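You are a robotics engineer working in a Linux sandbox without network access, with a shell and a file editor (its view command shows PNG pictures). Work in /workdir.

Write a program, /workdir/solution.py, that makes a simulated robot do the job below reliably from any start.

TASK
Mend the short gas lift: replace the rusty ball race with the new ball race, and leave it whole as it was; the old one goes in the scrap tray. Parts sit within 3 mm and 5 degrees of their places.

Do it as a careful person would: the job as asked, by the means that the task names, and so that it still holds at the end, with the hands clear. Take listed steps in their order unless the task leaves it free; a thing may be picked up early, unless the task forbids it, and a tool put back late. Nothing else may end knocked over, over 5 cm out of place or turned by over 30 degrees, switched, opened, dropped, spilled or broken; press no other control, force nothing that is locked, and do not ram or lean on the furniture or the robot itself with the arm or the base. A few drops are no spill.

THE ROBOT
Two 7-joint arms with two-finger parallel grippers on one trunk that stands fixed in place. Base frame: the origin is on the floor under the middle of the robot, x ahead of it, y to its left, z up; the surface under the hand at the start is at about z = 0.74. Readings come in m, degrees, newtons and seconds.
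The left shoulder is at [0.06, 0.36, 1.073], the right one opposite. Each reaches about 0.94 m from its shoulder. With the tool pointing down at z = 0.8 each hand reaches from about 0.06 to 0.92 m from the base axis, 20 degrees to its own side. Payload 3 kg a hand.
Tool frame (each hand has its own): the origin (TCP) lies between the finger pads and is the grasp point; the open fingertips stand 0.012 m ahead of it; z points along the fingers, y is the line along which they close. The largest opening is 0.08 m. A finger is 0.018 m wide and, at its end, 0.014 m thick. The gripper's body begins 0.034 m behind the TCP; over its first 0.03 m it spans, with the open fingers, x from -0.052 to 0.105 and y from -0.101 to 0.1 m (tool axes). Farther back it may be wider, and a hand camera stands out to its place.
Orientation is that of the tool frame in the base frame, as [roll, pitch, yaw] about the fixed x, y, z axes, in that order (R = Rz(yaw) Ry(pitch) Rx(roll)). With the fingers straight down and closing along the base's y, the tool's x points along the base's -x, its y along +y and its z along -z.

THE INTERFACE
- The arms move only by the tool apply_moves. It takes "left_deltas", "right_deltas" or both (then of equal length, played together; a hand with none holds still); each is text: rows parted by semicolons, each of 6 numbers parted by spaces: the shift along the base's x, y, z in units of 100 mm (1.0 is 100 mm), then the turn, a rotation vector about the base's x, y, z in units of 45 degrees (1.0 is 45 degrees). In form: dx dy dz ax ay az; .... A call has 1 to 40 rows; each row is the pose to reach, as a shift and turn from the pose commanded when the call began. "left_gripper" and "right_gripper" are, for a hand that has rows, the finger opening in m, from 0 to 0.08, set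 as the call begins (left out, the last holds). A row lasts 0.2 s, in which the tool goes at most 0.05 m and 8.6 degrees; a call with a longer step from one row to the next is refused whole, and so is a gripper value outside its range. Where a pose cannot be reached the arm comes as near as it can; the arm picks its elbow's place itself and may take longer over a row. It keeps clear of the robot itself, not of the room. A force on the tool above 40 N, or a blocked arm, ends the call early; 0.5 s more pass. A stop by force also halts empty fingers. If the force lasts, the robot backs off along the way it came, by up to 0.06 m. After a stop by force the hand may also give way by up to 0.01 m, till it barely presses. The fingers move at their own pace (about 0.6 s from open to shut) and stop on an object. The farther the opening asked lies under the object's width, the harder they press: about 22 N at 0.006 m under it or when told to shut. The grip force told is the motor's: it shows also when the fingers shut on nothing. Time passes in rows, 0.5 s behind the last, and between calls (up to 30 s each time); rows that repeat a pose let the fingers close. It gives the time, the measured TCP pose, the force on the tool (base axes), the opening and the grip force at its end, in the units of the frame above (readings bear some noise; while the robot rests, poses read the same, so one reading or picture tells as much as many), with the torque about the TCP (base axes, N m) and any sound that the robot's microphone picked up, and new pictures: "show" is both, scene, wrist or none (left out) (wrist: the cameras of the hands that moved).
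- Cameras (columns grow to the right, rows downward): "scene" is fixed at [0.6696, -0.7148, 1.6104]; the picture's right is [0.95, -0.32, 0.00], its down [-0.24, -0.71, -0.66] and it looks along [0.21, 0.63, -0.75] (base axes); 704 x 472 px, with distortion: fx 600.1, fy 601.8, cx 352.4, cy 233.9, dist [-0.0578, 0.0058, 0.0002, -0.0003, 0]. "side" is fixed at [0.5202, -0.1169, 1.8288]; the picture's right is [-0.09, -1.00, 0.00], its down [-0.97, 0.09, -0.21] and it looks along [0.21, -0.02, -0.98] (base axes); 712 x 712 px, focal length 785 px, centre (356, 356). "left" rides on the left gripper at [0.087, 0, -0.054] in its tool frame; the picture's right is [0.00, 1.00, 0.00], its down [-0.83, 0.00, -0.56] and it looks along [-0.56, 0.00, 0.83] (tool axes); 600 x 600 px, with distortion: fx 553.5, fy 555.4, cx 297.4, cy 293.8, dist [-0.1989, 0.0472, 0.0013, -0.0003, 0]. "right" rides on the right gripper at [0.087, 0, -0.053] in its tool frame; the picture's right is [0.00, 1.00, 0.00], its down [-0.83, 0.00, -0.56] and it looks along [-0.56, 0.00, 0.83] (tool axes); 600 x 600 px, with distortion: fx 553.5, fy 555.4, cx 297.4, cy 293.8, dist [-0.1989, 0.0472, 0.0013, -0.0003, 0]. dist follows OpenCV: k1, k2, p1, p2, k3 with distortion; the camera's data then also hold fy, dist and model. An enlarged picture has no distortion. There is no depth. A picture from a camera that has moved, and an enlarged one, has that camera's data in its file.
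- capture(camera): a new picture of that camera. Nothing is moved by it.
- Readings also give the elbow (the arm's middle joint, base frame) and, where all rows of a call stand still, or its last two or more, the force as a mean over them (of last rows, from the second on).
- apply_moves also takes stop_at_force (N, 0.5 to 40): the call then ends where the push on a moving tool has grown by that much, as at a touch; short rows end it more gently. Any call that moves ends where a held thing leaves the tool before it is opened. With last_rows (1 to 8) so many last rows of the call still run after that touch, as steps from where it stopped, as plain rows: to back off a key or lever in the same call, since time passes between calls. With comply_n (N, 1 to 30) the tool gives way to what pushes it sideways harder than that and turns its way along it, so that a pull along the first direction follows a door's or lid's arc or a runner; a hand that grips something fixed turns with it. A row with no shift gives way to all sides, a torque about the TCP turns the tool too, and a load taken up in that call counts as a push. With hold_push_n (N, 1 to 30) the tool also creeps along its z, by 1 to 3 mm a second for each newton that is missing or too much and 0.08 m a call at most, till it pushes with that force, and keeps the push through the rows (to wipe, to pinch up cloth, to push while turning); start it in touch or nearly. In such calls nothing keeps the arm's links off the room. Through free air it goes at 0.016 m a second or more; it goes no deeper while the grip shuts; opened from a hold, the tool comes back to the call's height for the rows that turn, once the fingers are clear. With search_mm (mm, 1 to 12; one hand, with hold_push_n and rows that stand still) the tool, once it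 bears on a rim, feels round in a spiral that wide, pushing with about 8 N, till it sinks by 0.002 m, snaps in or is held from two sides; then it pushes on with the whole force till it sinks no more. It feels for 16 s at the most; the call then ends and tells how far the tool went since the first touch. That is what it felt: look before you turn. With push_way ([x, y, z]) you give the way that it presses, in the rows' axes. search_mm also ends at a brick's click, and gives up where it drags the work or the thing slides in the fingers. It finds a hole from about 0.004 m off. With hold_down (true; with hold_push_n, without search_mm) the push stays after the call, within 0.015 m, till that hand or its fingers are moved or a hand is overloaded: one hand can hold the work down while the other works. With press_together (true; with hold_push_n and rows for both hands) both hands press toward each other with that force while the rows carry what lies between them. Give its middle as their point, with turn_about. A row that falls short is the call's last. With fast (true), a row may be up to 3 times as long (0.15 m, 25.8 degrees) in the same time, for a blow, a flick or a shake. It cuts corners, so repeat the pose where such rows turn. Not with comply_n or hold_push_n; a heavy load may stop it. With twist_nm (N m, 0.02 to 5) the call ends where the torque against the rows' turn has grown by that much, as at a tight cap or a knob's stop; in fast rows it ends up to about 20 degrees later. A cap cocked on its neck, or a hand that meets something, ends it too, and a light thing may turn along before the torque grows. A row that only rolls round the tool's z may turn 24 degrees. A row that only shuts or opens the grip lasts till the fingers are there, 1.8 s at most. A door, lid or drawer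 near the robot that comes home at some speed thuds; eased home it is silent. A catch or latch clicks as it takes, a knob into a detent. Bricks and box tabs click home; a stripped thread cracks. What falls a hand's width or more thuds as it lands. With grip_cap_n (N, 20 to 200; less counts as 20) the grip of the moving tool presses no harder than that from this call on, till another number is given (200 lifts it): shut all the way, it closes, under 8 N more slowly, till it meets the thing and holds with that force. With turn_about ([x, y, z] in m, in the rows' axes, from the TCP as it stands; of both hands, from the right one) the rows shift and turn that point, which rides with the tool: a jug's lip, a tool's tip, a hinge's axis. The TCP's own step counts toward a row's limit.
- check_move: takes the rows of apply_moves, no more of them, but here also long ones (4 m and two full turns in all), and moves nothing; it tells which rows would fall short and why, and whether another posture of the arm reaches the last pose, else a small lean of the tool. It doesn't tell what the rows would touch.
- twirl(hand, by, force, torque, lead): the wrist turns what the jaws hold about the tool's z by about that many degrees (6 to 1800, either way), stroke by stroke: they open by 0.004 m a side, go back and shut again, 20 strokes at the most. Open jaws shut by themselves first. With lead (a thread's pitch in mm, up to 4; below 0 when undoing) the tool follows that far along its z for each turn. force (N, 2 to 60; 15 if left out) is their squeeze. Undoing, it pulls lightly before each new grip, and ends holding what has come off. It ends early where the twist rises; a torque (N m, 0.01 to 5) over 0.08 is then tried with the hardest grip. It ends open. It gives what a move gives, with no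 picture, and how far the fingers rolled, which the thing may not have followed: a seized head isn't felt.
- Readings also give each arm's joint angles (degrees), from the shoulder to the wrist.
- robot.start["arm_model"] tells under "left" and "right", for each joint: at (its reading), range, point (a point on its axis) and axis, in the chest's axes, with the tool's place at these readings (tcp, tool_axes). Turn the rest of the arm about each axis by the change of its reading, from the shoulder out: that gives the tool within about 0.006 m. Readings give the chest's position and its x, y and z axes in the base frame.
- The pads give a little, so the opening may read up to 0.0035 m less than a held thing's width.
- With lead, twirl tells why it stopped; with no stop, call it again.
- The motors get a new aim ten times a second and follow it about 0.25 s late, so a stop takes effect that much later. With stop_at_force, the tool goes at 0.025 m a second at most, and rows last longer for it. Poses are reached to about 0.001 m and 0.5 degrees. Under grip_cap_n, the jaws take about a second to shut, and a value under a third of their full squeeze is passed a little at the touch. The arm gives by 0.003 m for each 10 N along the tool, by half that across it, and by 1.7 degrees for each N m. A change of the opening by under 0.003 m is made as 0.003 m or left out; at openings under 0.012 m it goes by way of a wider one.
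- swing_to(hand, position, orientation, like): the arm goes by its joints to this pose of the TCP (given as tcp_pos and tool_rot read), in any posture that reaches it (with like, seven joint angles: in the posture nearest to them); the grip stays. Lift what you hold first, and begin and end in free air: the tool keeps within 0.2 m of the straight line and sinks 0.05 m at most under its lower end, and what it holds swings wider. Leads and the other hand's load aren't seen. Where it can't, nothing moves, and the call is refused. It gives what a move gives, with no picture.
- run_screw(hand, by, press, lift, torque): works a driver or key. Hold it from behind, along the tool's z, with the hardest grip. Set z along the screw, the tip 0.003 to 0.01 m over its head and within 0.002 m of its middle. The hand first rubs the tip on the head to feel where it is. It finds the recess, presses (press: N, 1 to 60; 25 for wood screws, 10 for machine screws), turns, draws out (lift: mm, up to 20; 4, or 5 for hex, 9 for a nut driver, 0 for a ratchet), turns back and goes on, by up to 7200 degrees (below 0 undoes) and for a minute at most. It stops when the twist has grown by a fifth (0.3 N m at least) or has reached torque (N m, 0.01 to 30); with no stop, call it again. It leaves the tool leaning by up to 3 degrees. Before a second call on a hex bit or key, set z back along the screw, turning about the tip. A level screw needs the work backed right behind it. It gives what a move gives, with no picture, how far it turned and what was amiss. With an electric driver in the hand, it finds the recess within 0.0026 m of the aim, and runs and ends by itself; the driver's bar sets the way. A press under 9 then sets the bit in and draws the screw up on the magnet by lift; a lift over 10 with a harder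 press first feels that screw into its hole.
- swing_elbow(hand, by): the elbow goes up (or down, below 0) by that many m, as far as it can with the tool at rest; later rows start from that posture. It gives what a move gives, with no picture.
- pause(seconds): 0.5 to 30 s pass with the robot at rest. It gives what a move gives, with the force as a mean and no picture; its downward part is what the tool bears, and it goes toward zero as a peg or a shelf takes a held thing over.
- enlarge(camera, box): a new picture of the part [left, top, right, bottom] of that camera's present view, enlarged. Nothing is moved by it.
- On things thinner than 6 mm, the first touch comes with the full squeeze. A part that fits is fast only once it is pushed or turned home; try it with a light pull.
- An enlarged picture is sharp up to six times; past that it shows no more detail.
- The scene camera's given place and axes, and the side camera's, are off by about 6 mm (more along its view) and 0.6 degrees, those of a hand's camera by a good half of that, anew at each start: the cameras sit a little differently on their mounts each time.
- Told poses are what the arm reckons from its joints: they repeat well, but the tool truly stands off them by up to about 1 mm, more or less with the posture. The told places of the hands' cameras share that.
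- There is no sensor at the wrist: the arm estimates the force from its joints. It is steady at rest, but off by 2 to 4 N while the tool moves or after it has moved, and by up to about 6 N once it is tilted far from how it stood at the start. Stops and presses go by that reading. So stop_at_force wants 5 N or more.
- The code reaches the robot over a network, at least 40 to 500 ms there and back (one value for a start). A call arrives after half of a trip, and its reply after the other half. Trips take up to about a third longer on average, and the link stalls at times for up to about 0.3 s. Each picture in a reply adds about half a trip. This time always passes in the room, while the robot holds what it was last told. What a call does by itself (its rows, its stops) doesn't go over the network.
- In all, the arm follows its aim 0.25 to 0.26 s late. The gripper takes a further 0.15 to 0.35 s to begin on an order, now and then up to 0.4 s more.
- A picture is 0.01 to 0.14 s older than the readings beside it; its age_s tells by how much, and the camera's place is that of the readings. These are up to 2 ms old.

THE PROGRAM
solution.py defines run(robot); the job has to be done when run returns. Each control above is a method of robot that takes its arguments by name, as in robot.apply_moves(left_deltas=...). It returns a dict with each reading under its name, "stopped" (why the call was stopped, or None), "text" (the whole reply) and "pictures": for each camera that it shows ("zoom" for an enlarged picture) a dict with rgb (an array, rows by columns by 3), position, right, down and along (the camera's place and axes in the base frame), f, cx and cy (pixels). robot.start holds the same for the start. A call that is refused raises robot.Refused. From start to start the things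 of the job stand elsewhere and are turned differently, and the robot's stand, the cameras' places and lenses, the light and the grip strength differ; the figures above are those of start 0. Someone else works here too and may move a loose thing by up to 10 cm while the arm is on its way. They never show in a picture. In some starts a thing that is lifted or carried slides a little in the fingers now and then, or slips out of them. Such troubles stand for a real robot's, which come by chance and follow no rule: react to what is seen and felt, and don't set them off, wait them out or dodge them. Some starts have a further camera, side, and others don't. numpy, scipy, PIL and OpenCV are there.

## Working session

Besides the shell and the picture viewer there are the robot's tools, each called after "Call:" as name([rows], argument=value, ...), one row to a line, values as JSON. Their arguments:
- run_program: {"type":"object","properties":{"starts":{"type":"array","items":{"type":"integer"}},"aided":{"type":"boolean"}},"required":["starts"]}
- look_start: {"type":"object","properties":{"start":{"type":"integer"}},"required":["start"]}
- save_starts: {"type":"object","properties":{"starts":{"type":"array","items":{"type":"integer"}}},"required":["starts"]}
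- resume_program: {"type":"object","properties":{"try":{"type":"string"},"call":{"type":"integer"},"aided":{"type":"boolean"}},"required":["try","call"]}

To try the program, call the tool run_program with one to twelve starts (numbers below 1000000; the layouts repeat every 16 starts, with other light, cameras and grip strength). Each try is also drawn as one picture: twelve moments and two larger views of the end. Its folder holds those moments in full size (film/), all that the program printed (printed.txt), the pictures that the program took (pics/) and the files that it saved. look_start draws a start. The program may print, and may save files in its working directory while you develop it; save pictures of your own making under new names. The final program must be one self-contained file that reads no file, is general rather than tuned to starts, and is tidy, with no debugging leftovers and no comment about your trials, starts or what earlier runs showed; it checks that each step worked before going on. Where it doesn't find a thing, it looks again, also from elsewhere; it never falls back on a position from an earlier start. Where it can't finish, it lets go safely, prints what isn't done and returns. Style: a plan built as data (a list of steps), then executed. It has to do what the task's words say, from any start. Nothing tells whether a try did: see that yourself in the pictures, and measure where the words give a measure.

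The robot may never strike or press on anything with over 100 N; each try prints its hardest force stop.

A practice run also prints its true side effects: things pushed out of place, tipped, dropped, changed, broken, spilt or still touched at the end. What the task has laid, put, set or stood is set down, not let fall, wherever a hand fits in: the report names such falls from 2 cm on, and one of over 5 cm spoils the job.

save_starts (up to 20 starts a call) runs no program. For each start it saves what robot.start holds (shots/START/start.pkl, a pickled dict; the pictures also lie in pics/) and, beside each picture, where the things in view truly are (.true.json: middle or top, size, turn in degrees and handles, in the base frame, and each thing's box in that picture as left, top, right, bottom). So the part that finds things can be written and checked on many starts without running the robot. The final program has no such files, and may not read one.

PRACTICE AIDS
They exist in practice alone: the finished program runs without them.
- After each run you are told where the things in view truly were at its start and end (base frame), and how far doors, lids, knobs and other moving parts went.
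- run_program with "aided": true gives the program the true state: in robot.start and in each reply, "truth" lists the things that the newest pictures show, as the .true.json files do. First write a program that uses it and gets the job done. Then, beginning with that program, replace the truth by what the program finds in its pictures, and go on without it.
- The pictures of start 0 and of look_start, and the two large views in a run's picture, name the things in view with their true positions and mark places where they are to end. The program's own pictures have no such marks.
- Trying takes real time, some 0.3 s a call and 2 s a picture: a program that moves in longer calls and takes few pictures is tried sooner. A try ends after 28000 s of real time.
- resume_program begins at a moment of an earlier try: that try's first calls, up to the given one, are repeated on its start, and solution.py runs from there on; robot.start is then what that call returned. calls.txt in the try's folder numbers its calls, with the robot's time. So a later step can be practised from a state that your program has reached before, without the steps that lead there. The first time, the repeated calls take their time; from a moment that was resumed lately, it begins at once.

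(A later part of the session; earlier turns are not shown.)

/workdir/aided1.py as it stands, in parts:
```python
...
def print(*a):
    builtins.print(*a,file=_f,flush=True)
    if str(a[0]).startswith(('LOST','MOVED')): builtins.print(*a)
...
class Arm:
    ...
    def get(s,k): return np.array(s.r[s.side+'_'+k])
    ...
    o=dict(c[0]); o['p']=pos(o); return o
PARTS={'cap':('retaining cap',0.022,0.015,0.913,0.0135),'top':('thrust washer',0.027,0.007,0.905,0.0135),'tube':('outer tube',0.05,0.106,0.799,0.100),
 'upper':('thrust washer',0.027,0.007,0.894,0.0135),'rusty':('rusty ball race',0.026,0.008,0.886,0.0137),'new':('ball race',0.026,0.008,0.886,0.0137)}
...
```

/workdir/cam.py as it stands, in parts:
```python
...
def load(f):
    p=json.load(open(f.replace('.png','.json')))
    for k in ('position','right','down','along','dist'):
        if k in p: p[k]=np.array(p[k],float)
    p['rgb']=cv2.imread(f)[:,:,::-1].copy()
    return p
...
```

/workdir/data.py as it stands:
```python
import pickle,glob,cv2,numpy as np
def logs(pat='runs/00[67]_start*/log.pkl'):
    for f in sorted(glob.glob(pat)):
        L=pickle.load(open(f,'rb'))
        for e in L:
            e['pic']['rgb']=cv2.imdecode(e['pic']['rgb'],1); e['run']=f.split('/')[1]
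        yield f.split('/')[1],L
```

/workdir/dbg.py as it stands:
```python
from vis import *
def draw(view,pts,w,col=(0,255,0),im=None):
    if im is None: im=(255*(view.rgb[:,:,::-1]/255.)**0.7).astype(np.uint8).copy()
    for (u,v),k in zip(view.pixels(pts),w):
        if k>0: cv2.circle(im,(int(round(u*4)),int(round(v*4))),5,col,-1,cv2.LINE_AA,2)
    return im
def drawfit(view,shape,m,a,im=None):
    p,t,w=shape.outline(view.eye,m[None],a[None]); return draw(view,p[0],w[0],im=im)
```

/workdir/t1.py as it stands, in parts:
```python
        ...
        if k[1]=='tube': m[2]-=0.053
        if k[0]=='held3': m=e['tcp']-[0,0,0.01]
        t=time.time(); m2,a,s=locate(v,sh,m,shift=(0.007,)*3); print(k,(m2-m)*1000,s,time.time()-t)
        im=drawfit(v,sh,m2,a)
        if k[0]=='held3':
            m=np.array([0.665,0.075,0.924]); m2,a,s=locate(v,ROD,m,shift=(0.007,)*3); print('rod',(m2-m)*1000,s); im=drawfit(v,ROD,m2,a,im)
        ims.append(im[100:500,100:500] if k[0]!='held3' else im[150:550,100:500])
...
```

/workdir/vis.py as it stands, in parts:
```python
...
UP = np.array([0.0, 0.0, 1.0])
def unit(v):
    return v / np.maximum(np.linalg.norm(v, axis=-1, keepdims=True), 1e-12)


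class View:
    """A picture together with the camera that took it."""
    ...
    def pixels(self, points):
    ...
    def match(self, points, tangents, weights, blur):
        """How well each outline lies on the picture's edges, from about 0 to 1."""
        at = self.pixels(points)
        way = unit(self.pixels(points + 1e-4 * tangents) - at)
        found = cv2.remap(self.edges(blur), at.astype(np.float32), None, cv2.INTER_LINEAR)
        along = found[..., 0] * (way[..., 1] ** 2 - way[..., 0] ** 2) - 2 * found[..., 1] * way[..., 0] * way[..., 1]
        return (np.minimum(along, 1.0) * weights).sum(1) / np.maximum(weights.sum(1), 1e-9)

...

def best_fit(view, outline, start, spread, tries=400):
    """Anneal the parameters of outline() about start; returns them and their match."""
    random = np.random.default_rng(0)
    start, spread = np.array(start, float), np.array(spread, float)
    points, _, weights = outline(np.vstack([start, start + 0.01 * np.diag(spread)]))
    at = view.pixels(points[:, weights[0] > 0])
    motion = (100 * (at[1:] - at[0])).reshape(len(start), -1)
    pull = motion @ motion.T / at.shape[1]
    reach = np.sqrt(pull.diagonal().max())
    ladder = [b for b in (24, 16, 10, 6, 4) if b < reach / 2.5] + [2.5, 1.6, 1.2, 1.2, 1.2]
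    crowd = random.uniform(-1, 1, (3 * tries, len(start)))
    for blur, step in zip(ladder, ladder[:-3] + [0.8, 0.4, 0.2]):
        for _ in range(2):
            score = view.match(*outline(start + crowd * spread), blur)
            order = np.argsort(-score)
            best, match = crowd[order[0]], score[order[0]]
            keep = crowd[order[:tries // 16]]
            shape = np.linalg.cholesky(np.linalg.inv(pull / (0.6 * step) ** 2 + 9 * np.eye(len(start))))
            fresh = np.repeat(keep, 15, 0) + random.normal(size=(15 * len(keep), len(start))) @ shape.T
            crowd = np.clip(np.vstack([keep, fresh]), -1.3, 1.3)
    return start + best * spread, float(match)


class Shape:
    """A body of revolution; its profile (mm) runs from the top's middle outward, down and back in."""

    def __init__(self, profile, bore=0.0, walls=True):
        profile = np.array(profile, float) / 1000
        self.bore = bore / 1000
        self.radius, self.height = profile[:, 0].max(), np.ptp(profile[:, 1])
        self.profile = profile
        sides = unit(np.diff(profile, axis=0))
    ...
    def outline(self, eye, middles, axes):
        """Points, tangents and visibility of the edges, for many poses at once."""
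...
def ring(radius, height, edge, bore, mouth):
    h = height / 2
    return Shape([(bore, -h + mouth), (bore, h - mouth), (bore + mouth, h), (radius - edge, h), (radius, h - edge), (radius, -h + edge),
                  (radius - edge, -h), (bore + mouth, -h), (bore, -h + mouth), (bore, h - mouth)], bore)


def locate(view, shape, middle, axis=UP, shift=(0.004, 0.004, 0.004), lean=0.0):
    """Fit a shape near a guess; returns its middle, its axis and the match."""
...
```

```bash
cd /workdir; cat >> vis.py <<'E'


WASHER = ring(13.5, 7.0, 0.5, 5.3, 0.8)
RACE = ring(13.0, 7.0, 0.5, 5.4, 0.8)
CAP = Shape([(0, 7.5), (9.5, 7.5), (11, 6), (11, -7.2), (10.7, -7.5), (6, -7.5), (5.2, -6.7), (5.2, 3)], 5.2)
TUBE = Shape([(5.8, 48.5), (5.8, 51.5), (7, 52.7), (25, 52.7), (25, -52.2), (24.5, -52.7), (22, -52.7), (22, 48.5)], 5.8)
ROD = Shape([(0, 0), (3.4, 0), (5, -1.6), (5, -10)])
PAD = np.array([[7.74, 9.47, 9.4], [5.95, 0.99, 10.58], [7.87, 9.38, -6.05], [12.05, 8.0, -6.42], [-9.03, 7.97, -6.42], [-9.9, 0.08, -5.75], [-9.69, -0.08, 1.0]]) / 1000
PAD_EDGES = [(0, 1), (0, 2), (3, 4), (4, 5), (5, 6)]


def pad_outline(opening):
    steps = np.linspace(0.15, 0.85, 9)[:, None]
    points, tangents = [], []
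    for sign in (-1, 1):
        corners = (PAD + [0, opening / 2, 0]) * [1, sign, 1]
        for a, b in PAD_EDGES:
            points.append(corners[a] + steps * (corners[b] - corners[a]))
            tangents.append(0 * steps + unit(corners[b] - corners[a]))
    return np.vstack(points), np.vstack(tangents)
E
cat > t4.py <<'E'
from data import *
from dbg import *
np.set_printoptions(suppress=True,precision=2,linewidth=150)
def calib(e):
    R=Rotation.from_euler('xyz',e['rot'],degrees=True).as_matrix(); v=View(e['pic'])
    P,D=pad_outline(e['w']); P=P@R.T+e['tcp']; D=D@R.T
    d,s=best_fit(v,lambda p:(P+(p@R.T)[:,None],np.repeat(D[None],len(p),0),np.ones((len(p),len(P)))),[0,0,0],[0.011]*3)
    return -d,s
SH={'top':WASHER,'upper':WASHER,'new':RACE,'rusty':RACE,'cap':CAP,'tube':TUBE}
SEAT={'top':.9085,'upper':.8975,'rusty':.890,'cap':.9205,'tube':.852}
errs={}
for run,L in logs('runs/00[678]_*/log.pkl'):
  g=np.array([o['centre'] for e in L for o in e['truth'] if o['name']=='outer tube'][0])*[1,1,0]
  for side in('right','left'):
    es=[e for e in L if e['side']==side]
    cs=[calib(e) for e in es if (e['label'][0]=='wide' and e['w']<0.05 and e['label'][2]) or e['label'][0]=='f' or e['label'][0]=='tray']
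    if not cs: continue
    C=np.array([c[0] for c in cs]); c=np.median(C,0)
    print(run,side,c*1000,'spread',np.ptp(C,axis=0)*1000,np.array([c[1] for c in cs]))
    for e in es:
        k=e['label']; R=Rotation.from_euler('xyz',e['rot'],degrees=True).as_matrix(); v=View(e['pic'],R@c); todo=[]
        if k[0]=='cap': todo=[('cap',CAP,g+UP*SEAT['cap'])]
        elif k[0]=='near' and k[2]:
            todo=[(k[1],SH[k[1]],g+UP*SEAT[k[1]])]+([('rod',ROD,g+UP*.924)] if k[1]!='cap' else [])
        elif k[0]=='held3' and k[1]!='tube': todo=[('rod2',ROD,g+UP*.924)]
        elif k[0]=='near' and k[1]!='new':
            m=e['P'].copy(); m[2]=0.74+SH[k[1]].height/2; todo=[('table'+k[1],SH[k[1]],m)]
        for n,sh,m in todo:
            m2,a,s=locate(v,sh,m); errs.setdefault(n,[]).append(np.r_[(m2-m)@R*1000,s])
for k,r in errs.items(): r=np.array(r); print(k,len(r),'med',np.median(r,0),'std',r.std(0),'min',r.min(0),'max',r.max(0))
E
time python3 t4.py
```

```text
006_start0 right [-5.77 -0.78 -2.25] spread [0.54 1.06 0.27] [0.88 0.89 0.83]
006_start0 left [-1.5  -2.05 -4.1 ] spread [0.03 0.27 1.53] [0.83 0.82]
007_start1 right [-4.04 -0.89  1.37] spread [0.24 0.26 0.28] [0.78 0.81 0.82]
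007_start1 left [-2.33 -4.98  5.49] spread [0.32 0.49 0.4 ] [0.68 0.62]
007_start11 right [-4.68 -0.69  2.27] spread [0.67 0.19 0.16] [0.82 0.85 0.82]
007_start11 left [ 4.81 -0.72  2.9 ] spread [0.36 0.42 0.31] [0.61 0.58]
007_start13 right [ 5.3   0.31 -5.27] spread [0.36 0.43 0.49] [0.81 0.8  0.82]
007_start13 left [-1.65 -3.14  1.29] spread [0.24 0.19 0.08] [0.86 0.87]
007_start2 right [-9.16 -0.49  3.56] spread [0.73 0.14 0.53] [0.79 0.82 0.82]
007_start3 right [-1.91 -0.8   0.37] spread [0.39 0.39 0.1 ] [0.84 0.82 0.81]
007_start3 left [ 0.16 -3.98  1.41] spread [0.07 0.48 0.54] [0.62 0.65]
007_start4 right [-5.07  1.97  2.16] spread [0.13 0.42 0.03] [0.86 0.83 0.87]
007_start4 left [-4.08  0.14  6.25] spread [0.15 0.44 1.39] [0.7  0.68]
007_start5 right [-0.03 -0.73  3.01] spread [0.28 0.33 0.22] [0.66 0.69 0.7 ]
007_start5 left [-8.7  -0.4   8.41] spread [0.19 0.06 0.13] [0.7  0.67]
007_start8 right [-0.51 -1.19  5.34] spread [0.65 0.25 0.16] [0.61 0.6  0.6 ]
007_start8 left [-0.8   1.72  2.64] spread [0.1  0.13 0.51] [0.86 0.84]
008_start10 right [ 2.94  1.41 -1.48] spread [0.12 0.06 0.39] [0.83 0.86]
008_start10 left [1.41 3.   1.08] spread [0.05 0.1  0.06] [0.81 0.82]
008_start12 right [ 1.66 -2.85  0.16] spread [0.03 0.54 0.  ] [0.82 0.84]
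008_start12 left [-0.05 -3.17 -2.04] spread [0.22 0.02 0.12] [0.76 0.82]
008_start14 right [-0.8  -3.22  6.5 ] spread [0.52 0.12 0.2 ] [0.57 0.64]
008_start14 left [ 0.31 -2.36  5.71] spread [0.35 0.02 0.61] [0.6  0.69]
008_start15 right [ 1.19 -2.26  4.4 ] spread [0.08 0.04 0.3 ] [0.68 0.7 ]
008_start15 left [-5.12 -1.83  1.69] spread [0.7  0.36 0.35] [0.7  0.82]
008_start16 right [ 0.43  2.11 -3.49] spread [0.03 0.15 0.27] [0.87 0.86]
008_start16 left [-1.69  0.67 -8.88] spread [0.17 0.29 0.09] [0.84 0.83]
008_start6 right [ 1.35  2.61 -2.12] spread [0.02 0.25 0.13] [0.84 0.87]
008_start6 left [-4.88 -2.01  4.67] spread [0.29 0.16 0.4 ] [0.72 0.82]
008_start7 right [ 0.57  2.44 -0.34] spread [0.25 0.19 0.06] [0.66 0.78]
008_start7 left [-2.84  3.76 -0.33] spread [ 5.46 10.58  1.69] [0.23 0.85]
008_start9 right [ 1.24 -2.57  2.4 ] spread [0.16 0.18 0.51] [0.64 0.74]
008_start9 left [-1.86  1.52  5.4 ] spread [0.23 0.25 0.03] [0.67 0.67]
cap 57 med [-1.28 -0.11 -0.03  0.74] std [0.97 1.44 1.02 0.11] min [-3.61 -1.63 -5.23  0.33] max [4.15 6.1  0.83 0.81]
top 9 med [-0.14 -0.08 -0.75  0.64] std [0.27 0.44 0.55 0.04] min [-0.76 -0.49 -1.9   0.56] max [ 0.26  0.89 -0.13  0.67]
rod 35 med [-0.72 -0.11  0.88  0.68] std [0.38 0.37 1.16 0.12] min [-1.64 -0.78 -0.63  0.24] max [-0.03  0.92  5.18  0.79]
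tube 9 med [-1.62 -0.02  1.18  0.51] std [0.23 0.31 0.43 0.02] min [-2.21 -0.37  0.16  0.48] max [-1.44  0.66  1.69  0.55]
upper 9 med [-0.11 -0.04 -0.89  0.59] std [0.25 0.31 0.57 0.03] min [-0.66 -0.41 -2.1   0.56] max [ 0.13  0.6  -0.08  0.63]
rod2 30 med [-0.68 -0.05  1.07  0.67] std [0.45 0.4  0.67 0.06] min [-1.68 -0.6  -0.56  0.53] max [0.28 1.1  2.2  0.77]
tableupper 8 med [-0.24  0.15 -0.94  0.84] std [0.52 0.73 0.46 0.03] min [-1.55 -1.16 -2.08  0.79] max [ 0.14  1.53 -0.63  0.88]
tabletube 8 med [-2.    0.28  1.24  0.57] std [0.45 0.52 0.53 0.02] min [-2.24 -0.44  0.01  0.53] max [-0.92  1.03  1.6   0.59]
tabletop 7 med [-0.1   0.04 -1.06  0.84] std [0.23 0.61 0.43 0.02] min [-0.52 -0.82 -1.76  0.81] max [ 0.27  0.99 -0.52  0.87]
tablecap 7 med [-1.28 -0.01 -0.48  0.76] std [1.26 1.81 0.9  0.24] min [-1.77 -0.28 -2.63  0.09] max [2.19 5.21 0.2  0.8 ]
rusty 8 med [-2.46 -0.25  1.27  0.56] std [0.35 0.47 0.5  0.02] min [-3.14 -1.23  0.65  0.53] max [-2.08  0.53  2.19  0.59]
real	0m46.592s
user	0m46.796s
sys	0m0.463s
```

```bash
cd /workdir; python3 - <<'E'
s=open('vis.py').read()
a=s.index("def best_fit"); b=s.index("class Shape")
s=s[:a]+'''def best_fit(view, outline, start, spread, tries=1200):
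    """Search the parameters of outline() within start +- spread, coarse to fine; returns them and their match."""
    random = np.random.default_rng(0)
    start, spread = np.array(start, float), np.array(spread, float)
    points, _, weights = outline(np.vstack([start, start + 0.01 * np.diag(spread)]))
    at = view.pixels(points[:, weights[0] > 0])
    motion = (100 * (at[1:] - at[0])).reshape(len(start), -1)
    pull = motion @ motion.T / (2 * at.shape[1])
    spans = np.sqrt(np.abs(np.linalg.eigvalsh(pull)))
    ladder = [b for b in (16, 10, 6, 4) if np.maximum(2.4 * spans / b, 1).prod() > tries] + [2.5, 1.6]
    crowd = random.uniform(-1, 1, (tries, len(start)))
    for blur, step in [(b, b) for b in ladder for _ in range(2)] + [(1.2, s) for s in (1.2, 0.8, 0.5, 0.3, 0.2, 0.1)]:
        score = np.concatenate([view.match(*outline(start + some * spread), blur) for some in np.array_split(crowd, len(crowd) // 400 + 1)])
        keep, rest = [], crowd[np.argsort(-score)]
        while len(rest) and len(keep) < 16:
            keep.append(rest[0])
            rest = rest[(((rest - rest[0]) @ pull) * (rest - rest[0])).sum(1) > (0.7 * step) ** 2]
        scatter = np.linalg.cholesky(np.linalg.inv(pull / (0.45 * step) ** 2 + 9 * np.eye(len(start))))
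        parents = np.vstack([np.repeat(keep, 14, 0), np.repeat(keep[:2], 30, 0)])
        crowd = np.clip(np.vstack([keep, parents + random.normal(size=parents.shape) @ scatter.T]), -1.3, 1.3)
    return start + keep[0] * spread, float(score.max())


'''+s[b:]
s=s.replace("WASHER = ring(13.5, 7.0, 0.5, 5.3, 0.8)","WASHER = ring(13.6, 7.08, 0.52, 5.35, 0.8)").replace("RACE = ring(13.0, 7.0, 0.5, 5.4, 0.8)","RACE = ring(12.8, 6.92, 0.52, 5.35, 0.8)")
s=s.replace("(5.8, 48.5), (5.8, 51.5), (7, 52.7), (25, 52.7), (25, -52.2), (24.5, -52.7)","(5.7, 48.5), (5.7, 51.5), (6.9, 52.7), (24.65, 52.7), (24.95, 52.4), (24.95, -52.2), (24.5, -52.7)")
s=s.replace("[-9.69, -0.08, 1.0]]) / 1000","[-9.69, -0.08, 1.0]]) / 1000 + [0.0009, 0, 0.0002]")
open('vis.py','w').write(s)
s=open('t4.py').read()
s=s.replace("    print(run,side,c*1000","    if np.ptp(C,axis=0).max()>0.001: print(run,side,c*1000").replace("g+UP*.924","g+UP*.923")
s=s.replace("elif k[0]=='near' and k[1]!='new':\n            m=e['P'].copy(); m[2]=0.74+SH[k[1]].height/2;","elif k[0]=='near' and not(k[1]=='new' and run[-2:]=='11'):\n            m=e['P'].copy(); m[2]=0.74+SH[k[1]].height/2 if k[1]!='new' else 0.752;")
s=s.replace("        for n,sh,m in todo:","""        if k[0]=='held3':
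            sh=SH[k[1]]; o=min((o for o in e['truth'] if 'centre' in o),key=lambda o:np.linalg.norm(np.array(o['centre'])-e['tcp']))
            m2,a,s=locate(v,sh,e['tcp']-UP*(0.01 if k[1]!='tube' else 0.047),shift=(.004,.002,.005),lean=0.3)
            errs.setdefault('held'+k[1],[]).append(np.r_[(m2-o['centre'])@R*1000,np.degrees(np.arccos(a[2]))-o['tilt'],s])
        for n,sh,m in todo:""")
s=s.replace("'min',r.min(0),'max',r.max(0))","'minscore',r[:,-1].min().round(2))")
open('t4.py','w').write(s)
E
time python3 t4.py
cat > t5.py <<'E'
from dbg import *
import pickle,json
np.set_printoptions(suppress=True,precision=2,linewidth=150)
out={}
for s in range(16):
    d=pickle.load(open(f'shots/{s}/start.pkl','rb')); th=json.load(open(f'shots/{s}/pics/000_side.true.json'))['things']
    T={o['name']:np.array(o.get('centre',o.get('top'))) for o in th}; g=T['outer tube']*[1,1,0]
    pts={'table':g+[0.02,-0.08,.74],'plate':g+[-0.04,0,.752],'cap':g+[0,0,.928],'tube':g+[0,0,.87],'board':g+[0.07,-0.21,.748],'floor':g+[-0.15,0,.74]}
    if 'scrap tray' in T: pts['tray']=T['scrap tray']
    for c in('right','side','scene','left'):
        v=View(d['pictures'][c]); im=cv2.medianBlur(v.rgb,5)
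        for k,p in pts.items():
            u,w=v.pixels(p).round().astype(int)
            if 0<=u<im.shape[1] and 0<=w<im.shape[0]:
                r,gg,b=im[w,u].astype(float)+8; out.setdefault(k,[]).append([np.log(r/gg),np.log(b/gg),(r+gg+b)/3-8])
from data import *
for run,L in logs():
    for e in L:
        if e['label'][0]=='near' and e['label'][1] in('new','rusty','top','cap','tube'):
            r,gg,b=np.median(e['pic']['rgb'][230:370,200:400].reshape(-1,3),0)+8; out.setdefault('n_'+e['label'][1],[]).append([np.log(r/gg),np.log(b/gg),(r+gg+b)/3-8])
for k,v in out.items(): print(k,len(v),*np.percentile(v,[10,50,90],axis=0))
E
python3 t5.py
```

```text
006_start0 right [-4.86 -0.78 -2.02] spread [0.55 1.05 0.26] [0.88 0.89 0.83]
006_start0 left [-0.62 -2.05 -3.88] spread [0.05 0.27 1.52] [0.83 0.82]
007_start4 left [-3.19  0.13  6.45] spread [0.16 0.44 1.4 ] [0.7  0.68]
cap 57 med [-0.37 -0.13  0.2   0.75] std [0.47 0.64 0.49 0.05] minscore 0.61
top 9 med [ 0.16 -0.09  0.23  0.64] std [0.26 0.45 0.55 0.04] minscore 0.55
rod 35 med [ 0.22 -0.11  0.08  0.67] std [0.43 0.37 1.05 0.1 ] minscore 0.25
tube 9 med [-0.16 -0.05  0.69  0.57] std [0.26 0.3  0.45 0.02] minscore 0.53
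upper 9 med [ 0.19 -0.05  0.09  0.59] std [0.25 0.3  0.57 0.03] minscore 0.56
tablenew 7 med [ 0.14  0.04 -0.06  0.75] std [0.71 0.36 0.47 0.05] minscore 0.69
heldnew 8 med [-0.66  0.39  0.29  0.34  0.73] std [0.47 0.46 0.47 0.3  0.04] minscore 0.64
rod2 30 med [ 0.21 -0.05  0.18  0.67] std [0.45 0.4  0.65 0.06] minscore 0.53
tableupper 8 med [0.08 0.14 0.02 0.84] std [0.53 0.73 0.46 0.03] minscore 0.79
heldupper 8 med [-0.48  0.42  0.17  0.43  0.65] std [0.36 0.39 0.7  0.13 0.05] minscore 0.59
tabletube 8 med [-0.94  0.26  1.    0.6 ] std [0.49 0.52 0.54 0.02] minscore 0.56
heldtube 7 med [-0.55  0.34  0.24  0.21  0.53] std [0.39 0.36 0.6  0.43 0.02] minscore 0.52
tabletop 7 med [ 0.2   0.02 -0.12  0.85] std [0.24 0.61 0.45 0.02] minscore 0.82
heldtop 7 med [-0.71  0.31  0.12  0.26  0.65] std [0.4  0.59 0.61 0.4  0.05] minscore 0.58
tablecap 7 med [-0.48 -0.01  0.18  0.76] std [0.87 1.21 1.89 0.24] minscore 0.08
heldcap 7 med [-0.68  0.26  0.1   0.6   0.66] std [1.   0.4  0.6  5.13 0.09] minscore 0.41
rusty 8 med [-0.17 -0.25 -0.4   0.53] std [0.35 0.47 0.51 0.03] minscore 0.49
table 54 [-0.04 -0.08 56.83] [ -0.01  -0.05 116.83] [  0.05   0.   144.97]
plate 58 [-0.31  0.22 67.9 ] [-0.25  0.28 84.33] [ -0.19   0.31 102.  ]
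cap 40 [ 0.55 -0.16 67.97] [ 0.92 -0.11 90.  ] [  0.99  -0.05 110.73]
tube 46 [-0.03 -0.11 24.5 ] [ 0.05 -0.05 31.17] [  0.69   0.   116.5 ]
board 48 [  0.09  -0.33 102.9 ] [  0.14  -0.29 121.33] [  0.17  -0.23 145.93]
floor 46 [-0.03 -0.06 81.  ] [  0.01  -0.02 103.67] [  0.05   0.02 127.  ]
tray 50 [ 0.83 -0.16 77.83] [ 0.91 -0.12 93.33] [  0.96  -0.08 108.  ]
n_cap 16 [ 0.79 -0.22 58.  ] [ 0.83 -0.17 63.5 ] [ 0.87 -0.15 79.5 ]
n_top 16 [ -0.    -0.18 125.5 ] [  0.04  -0.13 139.33] [  0.07  -0.09 150.17]
n_tube 17 [ 0.04 -0.19 36.67] [ 0.07 -0.16 40.  ] [ 0.1  -0.13 47.8 ]
n_rusty 8 [ 0.31 -0.41 67.73] [ 0.35 -0.35 82.17] [ 0.36 -0.33 91.15]
n_new 8 [-0.59 -0.57 59.  ] [-0.56 -0.52 67.33] [-0.46 -0.47 74.3 ]
real	0m36.627s
user	0m36.654s
sys	0m0.488s
```

```bash
cd /workdir && ls -la && cat vis.py
```

```text
total 108
drwxr-xr-x  7 agent agent  4096 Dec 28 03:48 .
drwxr-xr-x 22 root  root   4096 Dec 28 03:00 ..
-rw-r--r--  1 agent agent 10300 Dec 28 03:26 aided1.py
-rw-r--r--  1 agent agent   838 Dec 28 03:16 cam.py
-rw-r--r--  1 agent agent   290 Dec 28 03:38 data.py
-rw-r--r--  1 agent agent   413 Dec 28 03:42 dbg.py
-rw-r--r--  1 agent agent  2225 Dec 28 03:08 lib0.py
-rw-r--r--  1 agent agent   831 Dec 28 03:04 mont.py
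-rw-r--r--  1 agent agent   296 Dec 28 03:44 padX.npy
drwxr-xr-x  2 agent agent  4096 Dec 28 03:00 pics
drwxr-xr-x 23 agent agent  4096 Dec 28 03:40 runs
drwxr-xr-x 18 agent agent  4096 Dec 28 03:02 shots
-rw-r--r--  1 agent agent  4509 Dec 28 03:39 solution.py
drwxr-xr-x  3 agent agent  4096 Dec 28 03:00 start0
-rw-r--r--  1 agent agent  1388 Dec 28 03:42 t1.py
-rw-r--r--  1 agent agent  1553 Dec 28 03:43 t2.py
-rw-r--r--  1 agent agent  2910 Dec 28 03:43 t3.py
-rw-r--r--  1 agent agent  2316 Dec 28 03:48 t4.py
-rw-r--r--  1 agent agent  1296 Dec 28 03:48 t5.py
drwxr-xr-x  2 agent agent  4096 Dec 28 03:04 v
-rw-r--r--  1 agent agent  8618 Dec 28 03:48 vis.py
import cv2
import numpy as np
from scipy.spatial.transform import Rotation

UP = np.array([0.0, 0.0, 1.0])


def unit(v):
    return v / np.maximum(np.linalg.norm(v, axis=-1, keepdims=True), 1e-12)


class View:
    """A picture together with the camera that took it."""

    def __init__(self, picture, shift=0.0):
        self.rgb = np.ascontiguousarray(picture["rgb"])
        self.eye = np.array(picture["position"], float) + shift
        self.axes = np.array([picture[k] for k in ("right", "down", "along")], float)
        self.focal = np.array([picture["f"], picture.get("fy", picture["f"])], float)
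        self.centre = np.array([picture["cx"], picture["cy"]], float)
        self.dist = np.array(picture.get("dist", np.zeros(5)), float)
        self.fields = {}

    def pixels(self, points):
        local = (points - self.eye) @ self.axes.T
        flat = local[..., :2] / np.maximum(local[..., 2:], 1e-3)
        if self.dist.any():
            k1, k2, p1, p2, k3 = self.dist
            x, y = flat[..., :1], flat[..., 1:]
            r2 = np.minimum(x * x + y * y, 1.2)
            flat = flat * (1 + r2 * (k1 + r2 * (k2 + r2 * k3)) + 2 * (p1 * y + p2 * x)) + r2 * [p2, p1]
        return flat * self.focal + self.centre

    def edges(self, blur):
        """Thin edges as doubled-angle vectors, spread over blur pixels."""
        if not self.fields:
            image = cv2.GaussianBlur(np.sqrt(self.rgb.astype(np.float32) + 4), (0, 0), 1.1)
            gx, gy = (cv2.Sobel(image, cv2.CV_32F, k, 1 - k) for k in (1, 0))
            way = np.dstack([(gx * gx - gy * gy).sum(2), 2 * (gx * gy).sum(2)])
            power = np.linalg.norm(way, axis=2)
            angle = np.arctan2(way[..., 1], way[..., 0]) / 2
            rows, columns = np.indices(power.shape, dtype=np.float32)
            ridge = np.ones(power.shape, bool)
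            for sign in (-1, 1):
                ridge &= power >= cv2.remap(power, columns + sign * np.cos(angle), rows + sign * np.sin(angle), cv2.INTER_LINEAR)
            self.fields[0] = way * (ridge / (power + NOISE * np.median(power) + 1e-3))[..., None]
        if blur not in self.fields:
            self.fields[blur] = cv2.GaussianBlur(self.fields[0], (0, 0), blur) * blur * 2.5
        return self.fields[blur]

    def match(self, points, tangents, weights, blur):
        """How well each outline lies on the picture's edges, from about 0 to 1."""
        at = self.pixels(points)
        way = unit(self.pixels(points + 1e-4 * tangents) - at)
        found = cv2.remap(self.edges(blur), at.astype(np.float32), None, cv2.INTER_LINEAR)
        along = found[..., 0] * (way[..., 1] ** 2 - way[..., 0] ** 2) - 2 * found[..., 1] * way[..., 0] * way[..., 1]
        return (np.minimum(along, 1.0) * weights).sum(1) / np.maximum(weights.sum(1), 1e-9)

NOISE=15

def best_fit(view, outline, start, spread, tries=1200):
    """Search the parameters of outline() within start +- spread, coarse to fine; returns them and their match."""
    random = np.random.default_rng(0)
    start, spread = np.array(start, float), np.array(spread, float)
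    points, _, weights = outline(np.vstack([start, start + 0.01 * np.diag(spread)]))
    at = view.pixels(points[:, weights[0] > 0])
    motion = (100 * (at[1:] - at[0])).reshape(len(start), -1)
    pull = motion @ motion.T / (2 * at.shape[1])
    spans = np.sqrt(np.abs(np.linalg.eigvalsh(pull)))
    ladder = [b for b in (16, 10, 6, 4) if np.maximum(2.4 * spans / b, 1).prod() > tries] + [2.5, 1.6]
    crowd = random.uniform(-1, 1, (tries, len(start)))
    for blur, step in [(b, b) for b in ladder for _ in range(2)] + [(1.2, s) for s in (1.2, 0.8, 0.5, 0.3, 0.2, 0.1)]:
        score = np.concatenate([view.match(*outline(start + some * spread), blur) for some in np.array_split(crowd, len(crowd) // 400 + 1)])
        keep, rest = [], crowd[np.argsort(-score)]
        while len(rest) and len(keep) < 16:
            keep.append(rest[0])
            rest = rest[(((rest - rest[0]) @ pull) * (rest - rest[0])).sum(1) > (0.7 * step) ** 2]
        scatter = np.linalg.cholesky(np.linalg.inv(pull / (0.45 * step) ** 2 + 9 * np.eye(len(start))))
        parents = np.vstack([np.repeat(keep, 14, 0), np.repeat(keep[:2], 30, 0)])
        crowd = np.clip(np.vstack([keep, parents + random.normal(size=parents.shape) @ scatter.T]), -1.3, 1.3)
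    return start + keep[0] * spread, float(score.max())


class Shape:
    """A body of revolution; its profile (mm) runs from the top's middle outward, down and back in."""

    def __init__(self, profile, bore=0.0, walls=True):
        profile = np.array(profile, float) / 1000
        self.bore = bore / 1000
        self.radius, self.height = profile[:, 0].max(), np.ptp(profile[:, 1])
        self.profile = profile
        sides = unit(np.diff(profile, axis=0))
        normals = np.c_[-sides[:, 1], sides[:, 0]]
        rows = []
        for k, (r, z) in enumerate(profile[1:-1]):
            count = int(np.clip(r * 3000, 16, 44))
            for angle in (np.arange(count) + 0.5) * 2 * np.pi / count:
                rows.append([r, z, np.cos(angle), np.sin(angle), *normals[k], *normals[k + 1]])
        self.rims = np.array(rows).T
        wall = profile[profile[:, 0] == self.radius, 1]
        self.wall = np.linspace(wall.min(), wall.max(), int(np.clip(np.ptp(wall) * 600, 3, 14)) + 2)[1:-1]

    def outline(self, eye, middles, axes):
        """Points, tangents and visibility of the edges, for many poses at once."""
        sight = eye - middles
        high = (sight * axes).sum(1, keepdims=True)
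        toward = sight - high * axes + 1e-9
        far = np.linalg.norm(toward, axis=1, keepdims=True)
        frames = np.stack([toward / far, np.cross(axes, toward / far), axes], 1)
        r, z, c, s, nr1, nz1, nr2, nz2 = self.rims
        out, rise = far * c - r, high - z
        seen = (nr1 * out + nz1 * rise > 0) | (nr2 * out + nz2 * rise > 0)
        depth = np.maximum((np.sign(high) * (self.height / 2 - 0.001) - z) / rise, 0)
        seen &= (r > self.bore + 0.002) | (depth == 0) | (np.hypot(r * c + depth * (far - r * c), r * s * (1 - depth)) < self.bore + 1e-4)
        points = [np.c_[r * c, r * s, z] @ frames]
        tangents = [np.c_[-s, c, 0 * z] @ frames]
        weights = [seen]
        graze = np.minimum(self.radius / far, 1)
        for sign in (-1, 1):
            foot = self.radius * (graze * frames[:, 0] + sign * np.sqrt(1 - graze ** 2) * frames[:, 1])
            points.append(foot[:, None] + self.wall[:, None] * axes[:, None])
            tangents.append(np.repeat(axes[:, None], len(self.wall), 1))
            weights.append(np.repeat(graze < 0.6, len(self.wall), 1))
        return np.hstack(points) + middles[:, None], np.hstack(tangents), np.hstack(weights).astype(float)


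def ring(radius, height, edge, bore, mouth):
    h = height / 2
    return Shape([(bore, -h + mouth), (bore, h - mouth), (bore + mouth, h), (radius - edge, h), (radius, h - edge), (radius, -h + edge),
                  (radius - edge, -h), (bore + mouth, -h), (bore, -h + mouth), (bore, h - mouth)], bore)


def locate(view, shape, middle, axis=UP, shift=(0.004, 0.004, 0.004), lean=0.0):
    """Fit a shape near a guess; returns its middle, its axis and the match."""
    side = unit(np.cross(axis, [0.3, 0.9, 0.1]))
    sides = np.array([side, np.cross(axis, side)])

    def pose(p):
        return p[..., :3], unit(axis + p[..., 3:] @ sides)

    found, match = best_fit(view, lambda p: shape.outline(view.eye, *pose(p)), [*middle, 0, 0], [*shift, lean, lean])
    return (*pose(found), match)


WASHER = ring(13.6, 7.08, 0.52, 5.35, 0.8)
RACE = ring(12.8, 6.92, 0.52, 5.35, 0.8)
CAP = Shape([(0, 7.5), (9.5, 7.5), (11, 6), (11, -7.2), (10.7, -7.5), (6, -7.5), (5.2, -6.7), (5.2, 3)], 5.2)
TUBE = Shape([(5.7, 48.5), (5.7, 51.5), (6.9, 52.7), (24.65, 52.7), (24.95, 52.4), (24.95, -52.2), (24.5, -52.7), (22, -52.7), (22, 48.5)], 5.8)
ROD = Shape([(0, 0), (3.4, 0), (5, -1.6), (5, -10)])
PAD = np.array([[7.74, 9.47, 9.4], [5.95, 0.99, 10.58], [7.87, 9.38, -6.05], [12.05, 8.0, -6.42], [-9.03, 7.97, -6.42], [-9.9, 0.08, -5.75], [-9.69, -0.08, 1.0]]) / 1000 + [0.0009, 0, 0.0002]
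PAD_EDGES = [(0, 1), (0, 2), (3, 4), (4, 5), (5, 6)]


def pad_outline(opening):
    steps = np.linspace(0.15, 0.85, 9)[:, None]
    points, tangents = [], []
    for sign in (-1, 1):
        corners = (PAD + [0, opening / 2, 0]) * [1, sign, 1]
        for a, b in PAD_EDGES:
            points.append(corners[a] + steps * (corners[b] - corners[a]))
            tangents.append(0 * steps + unit(corners[b] - corners[a]))
    return np.vstack(points), np.vstack(tangents)
```

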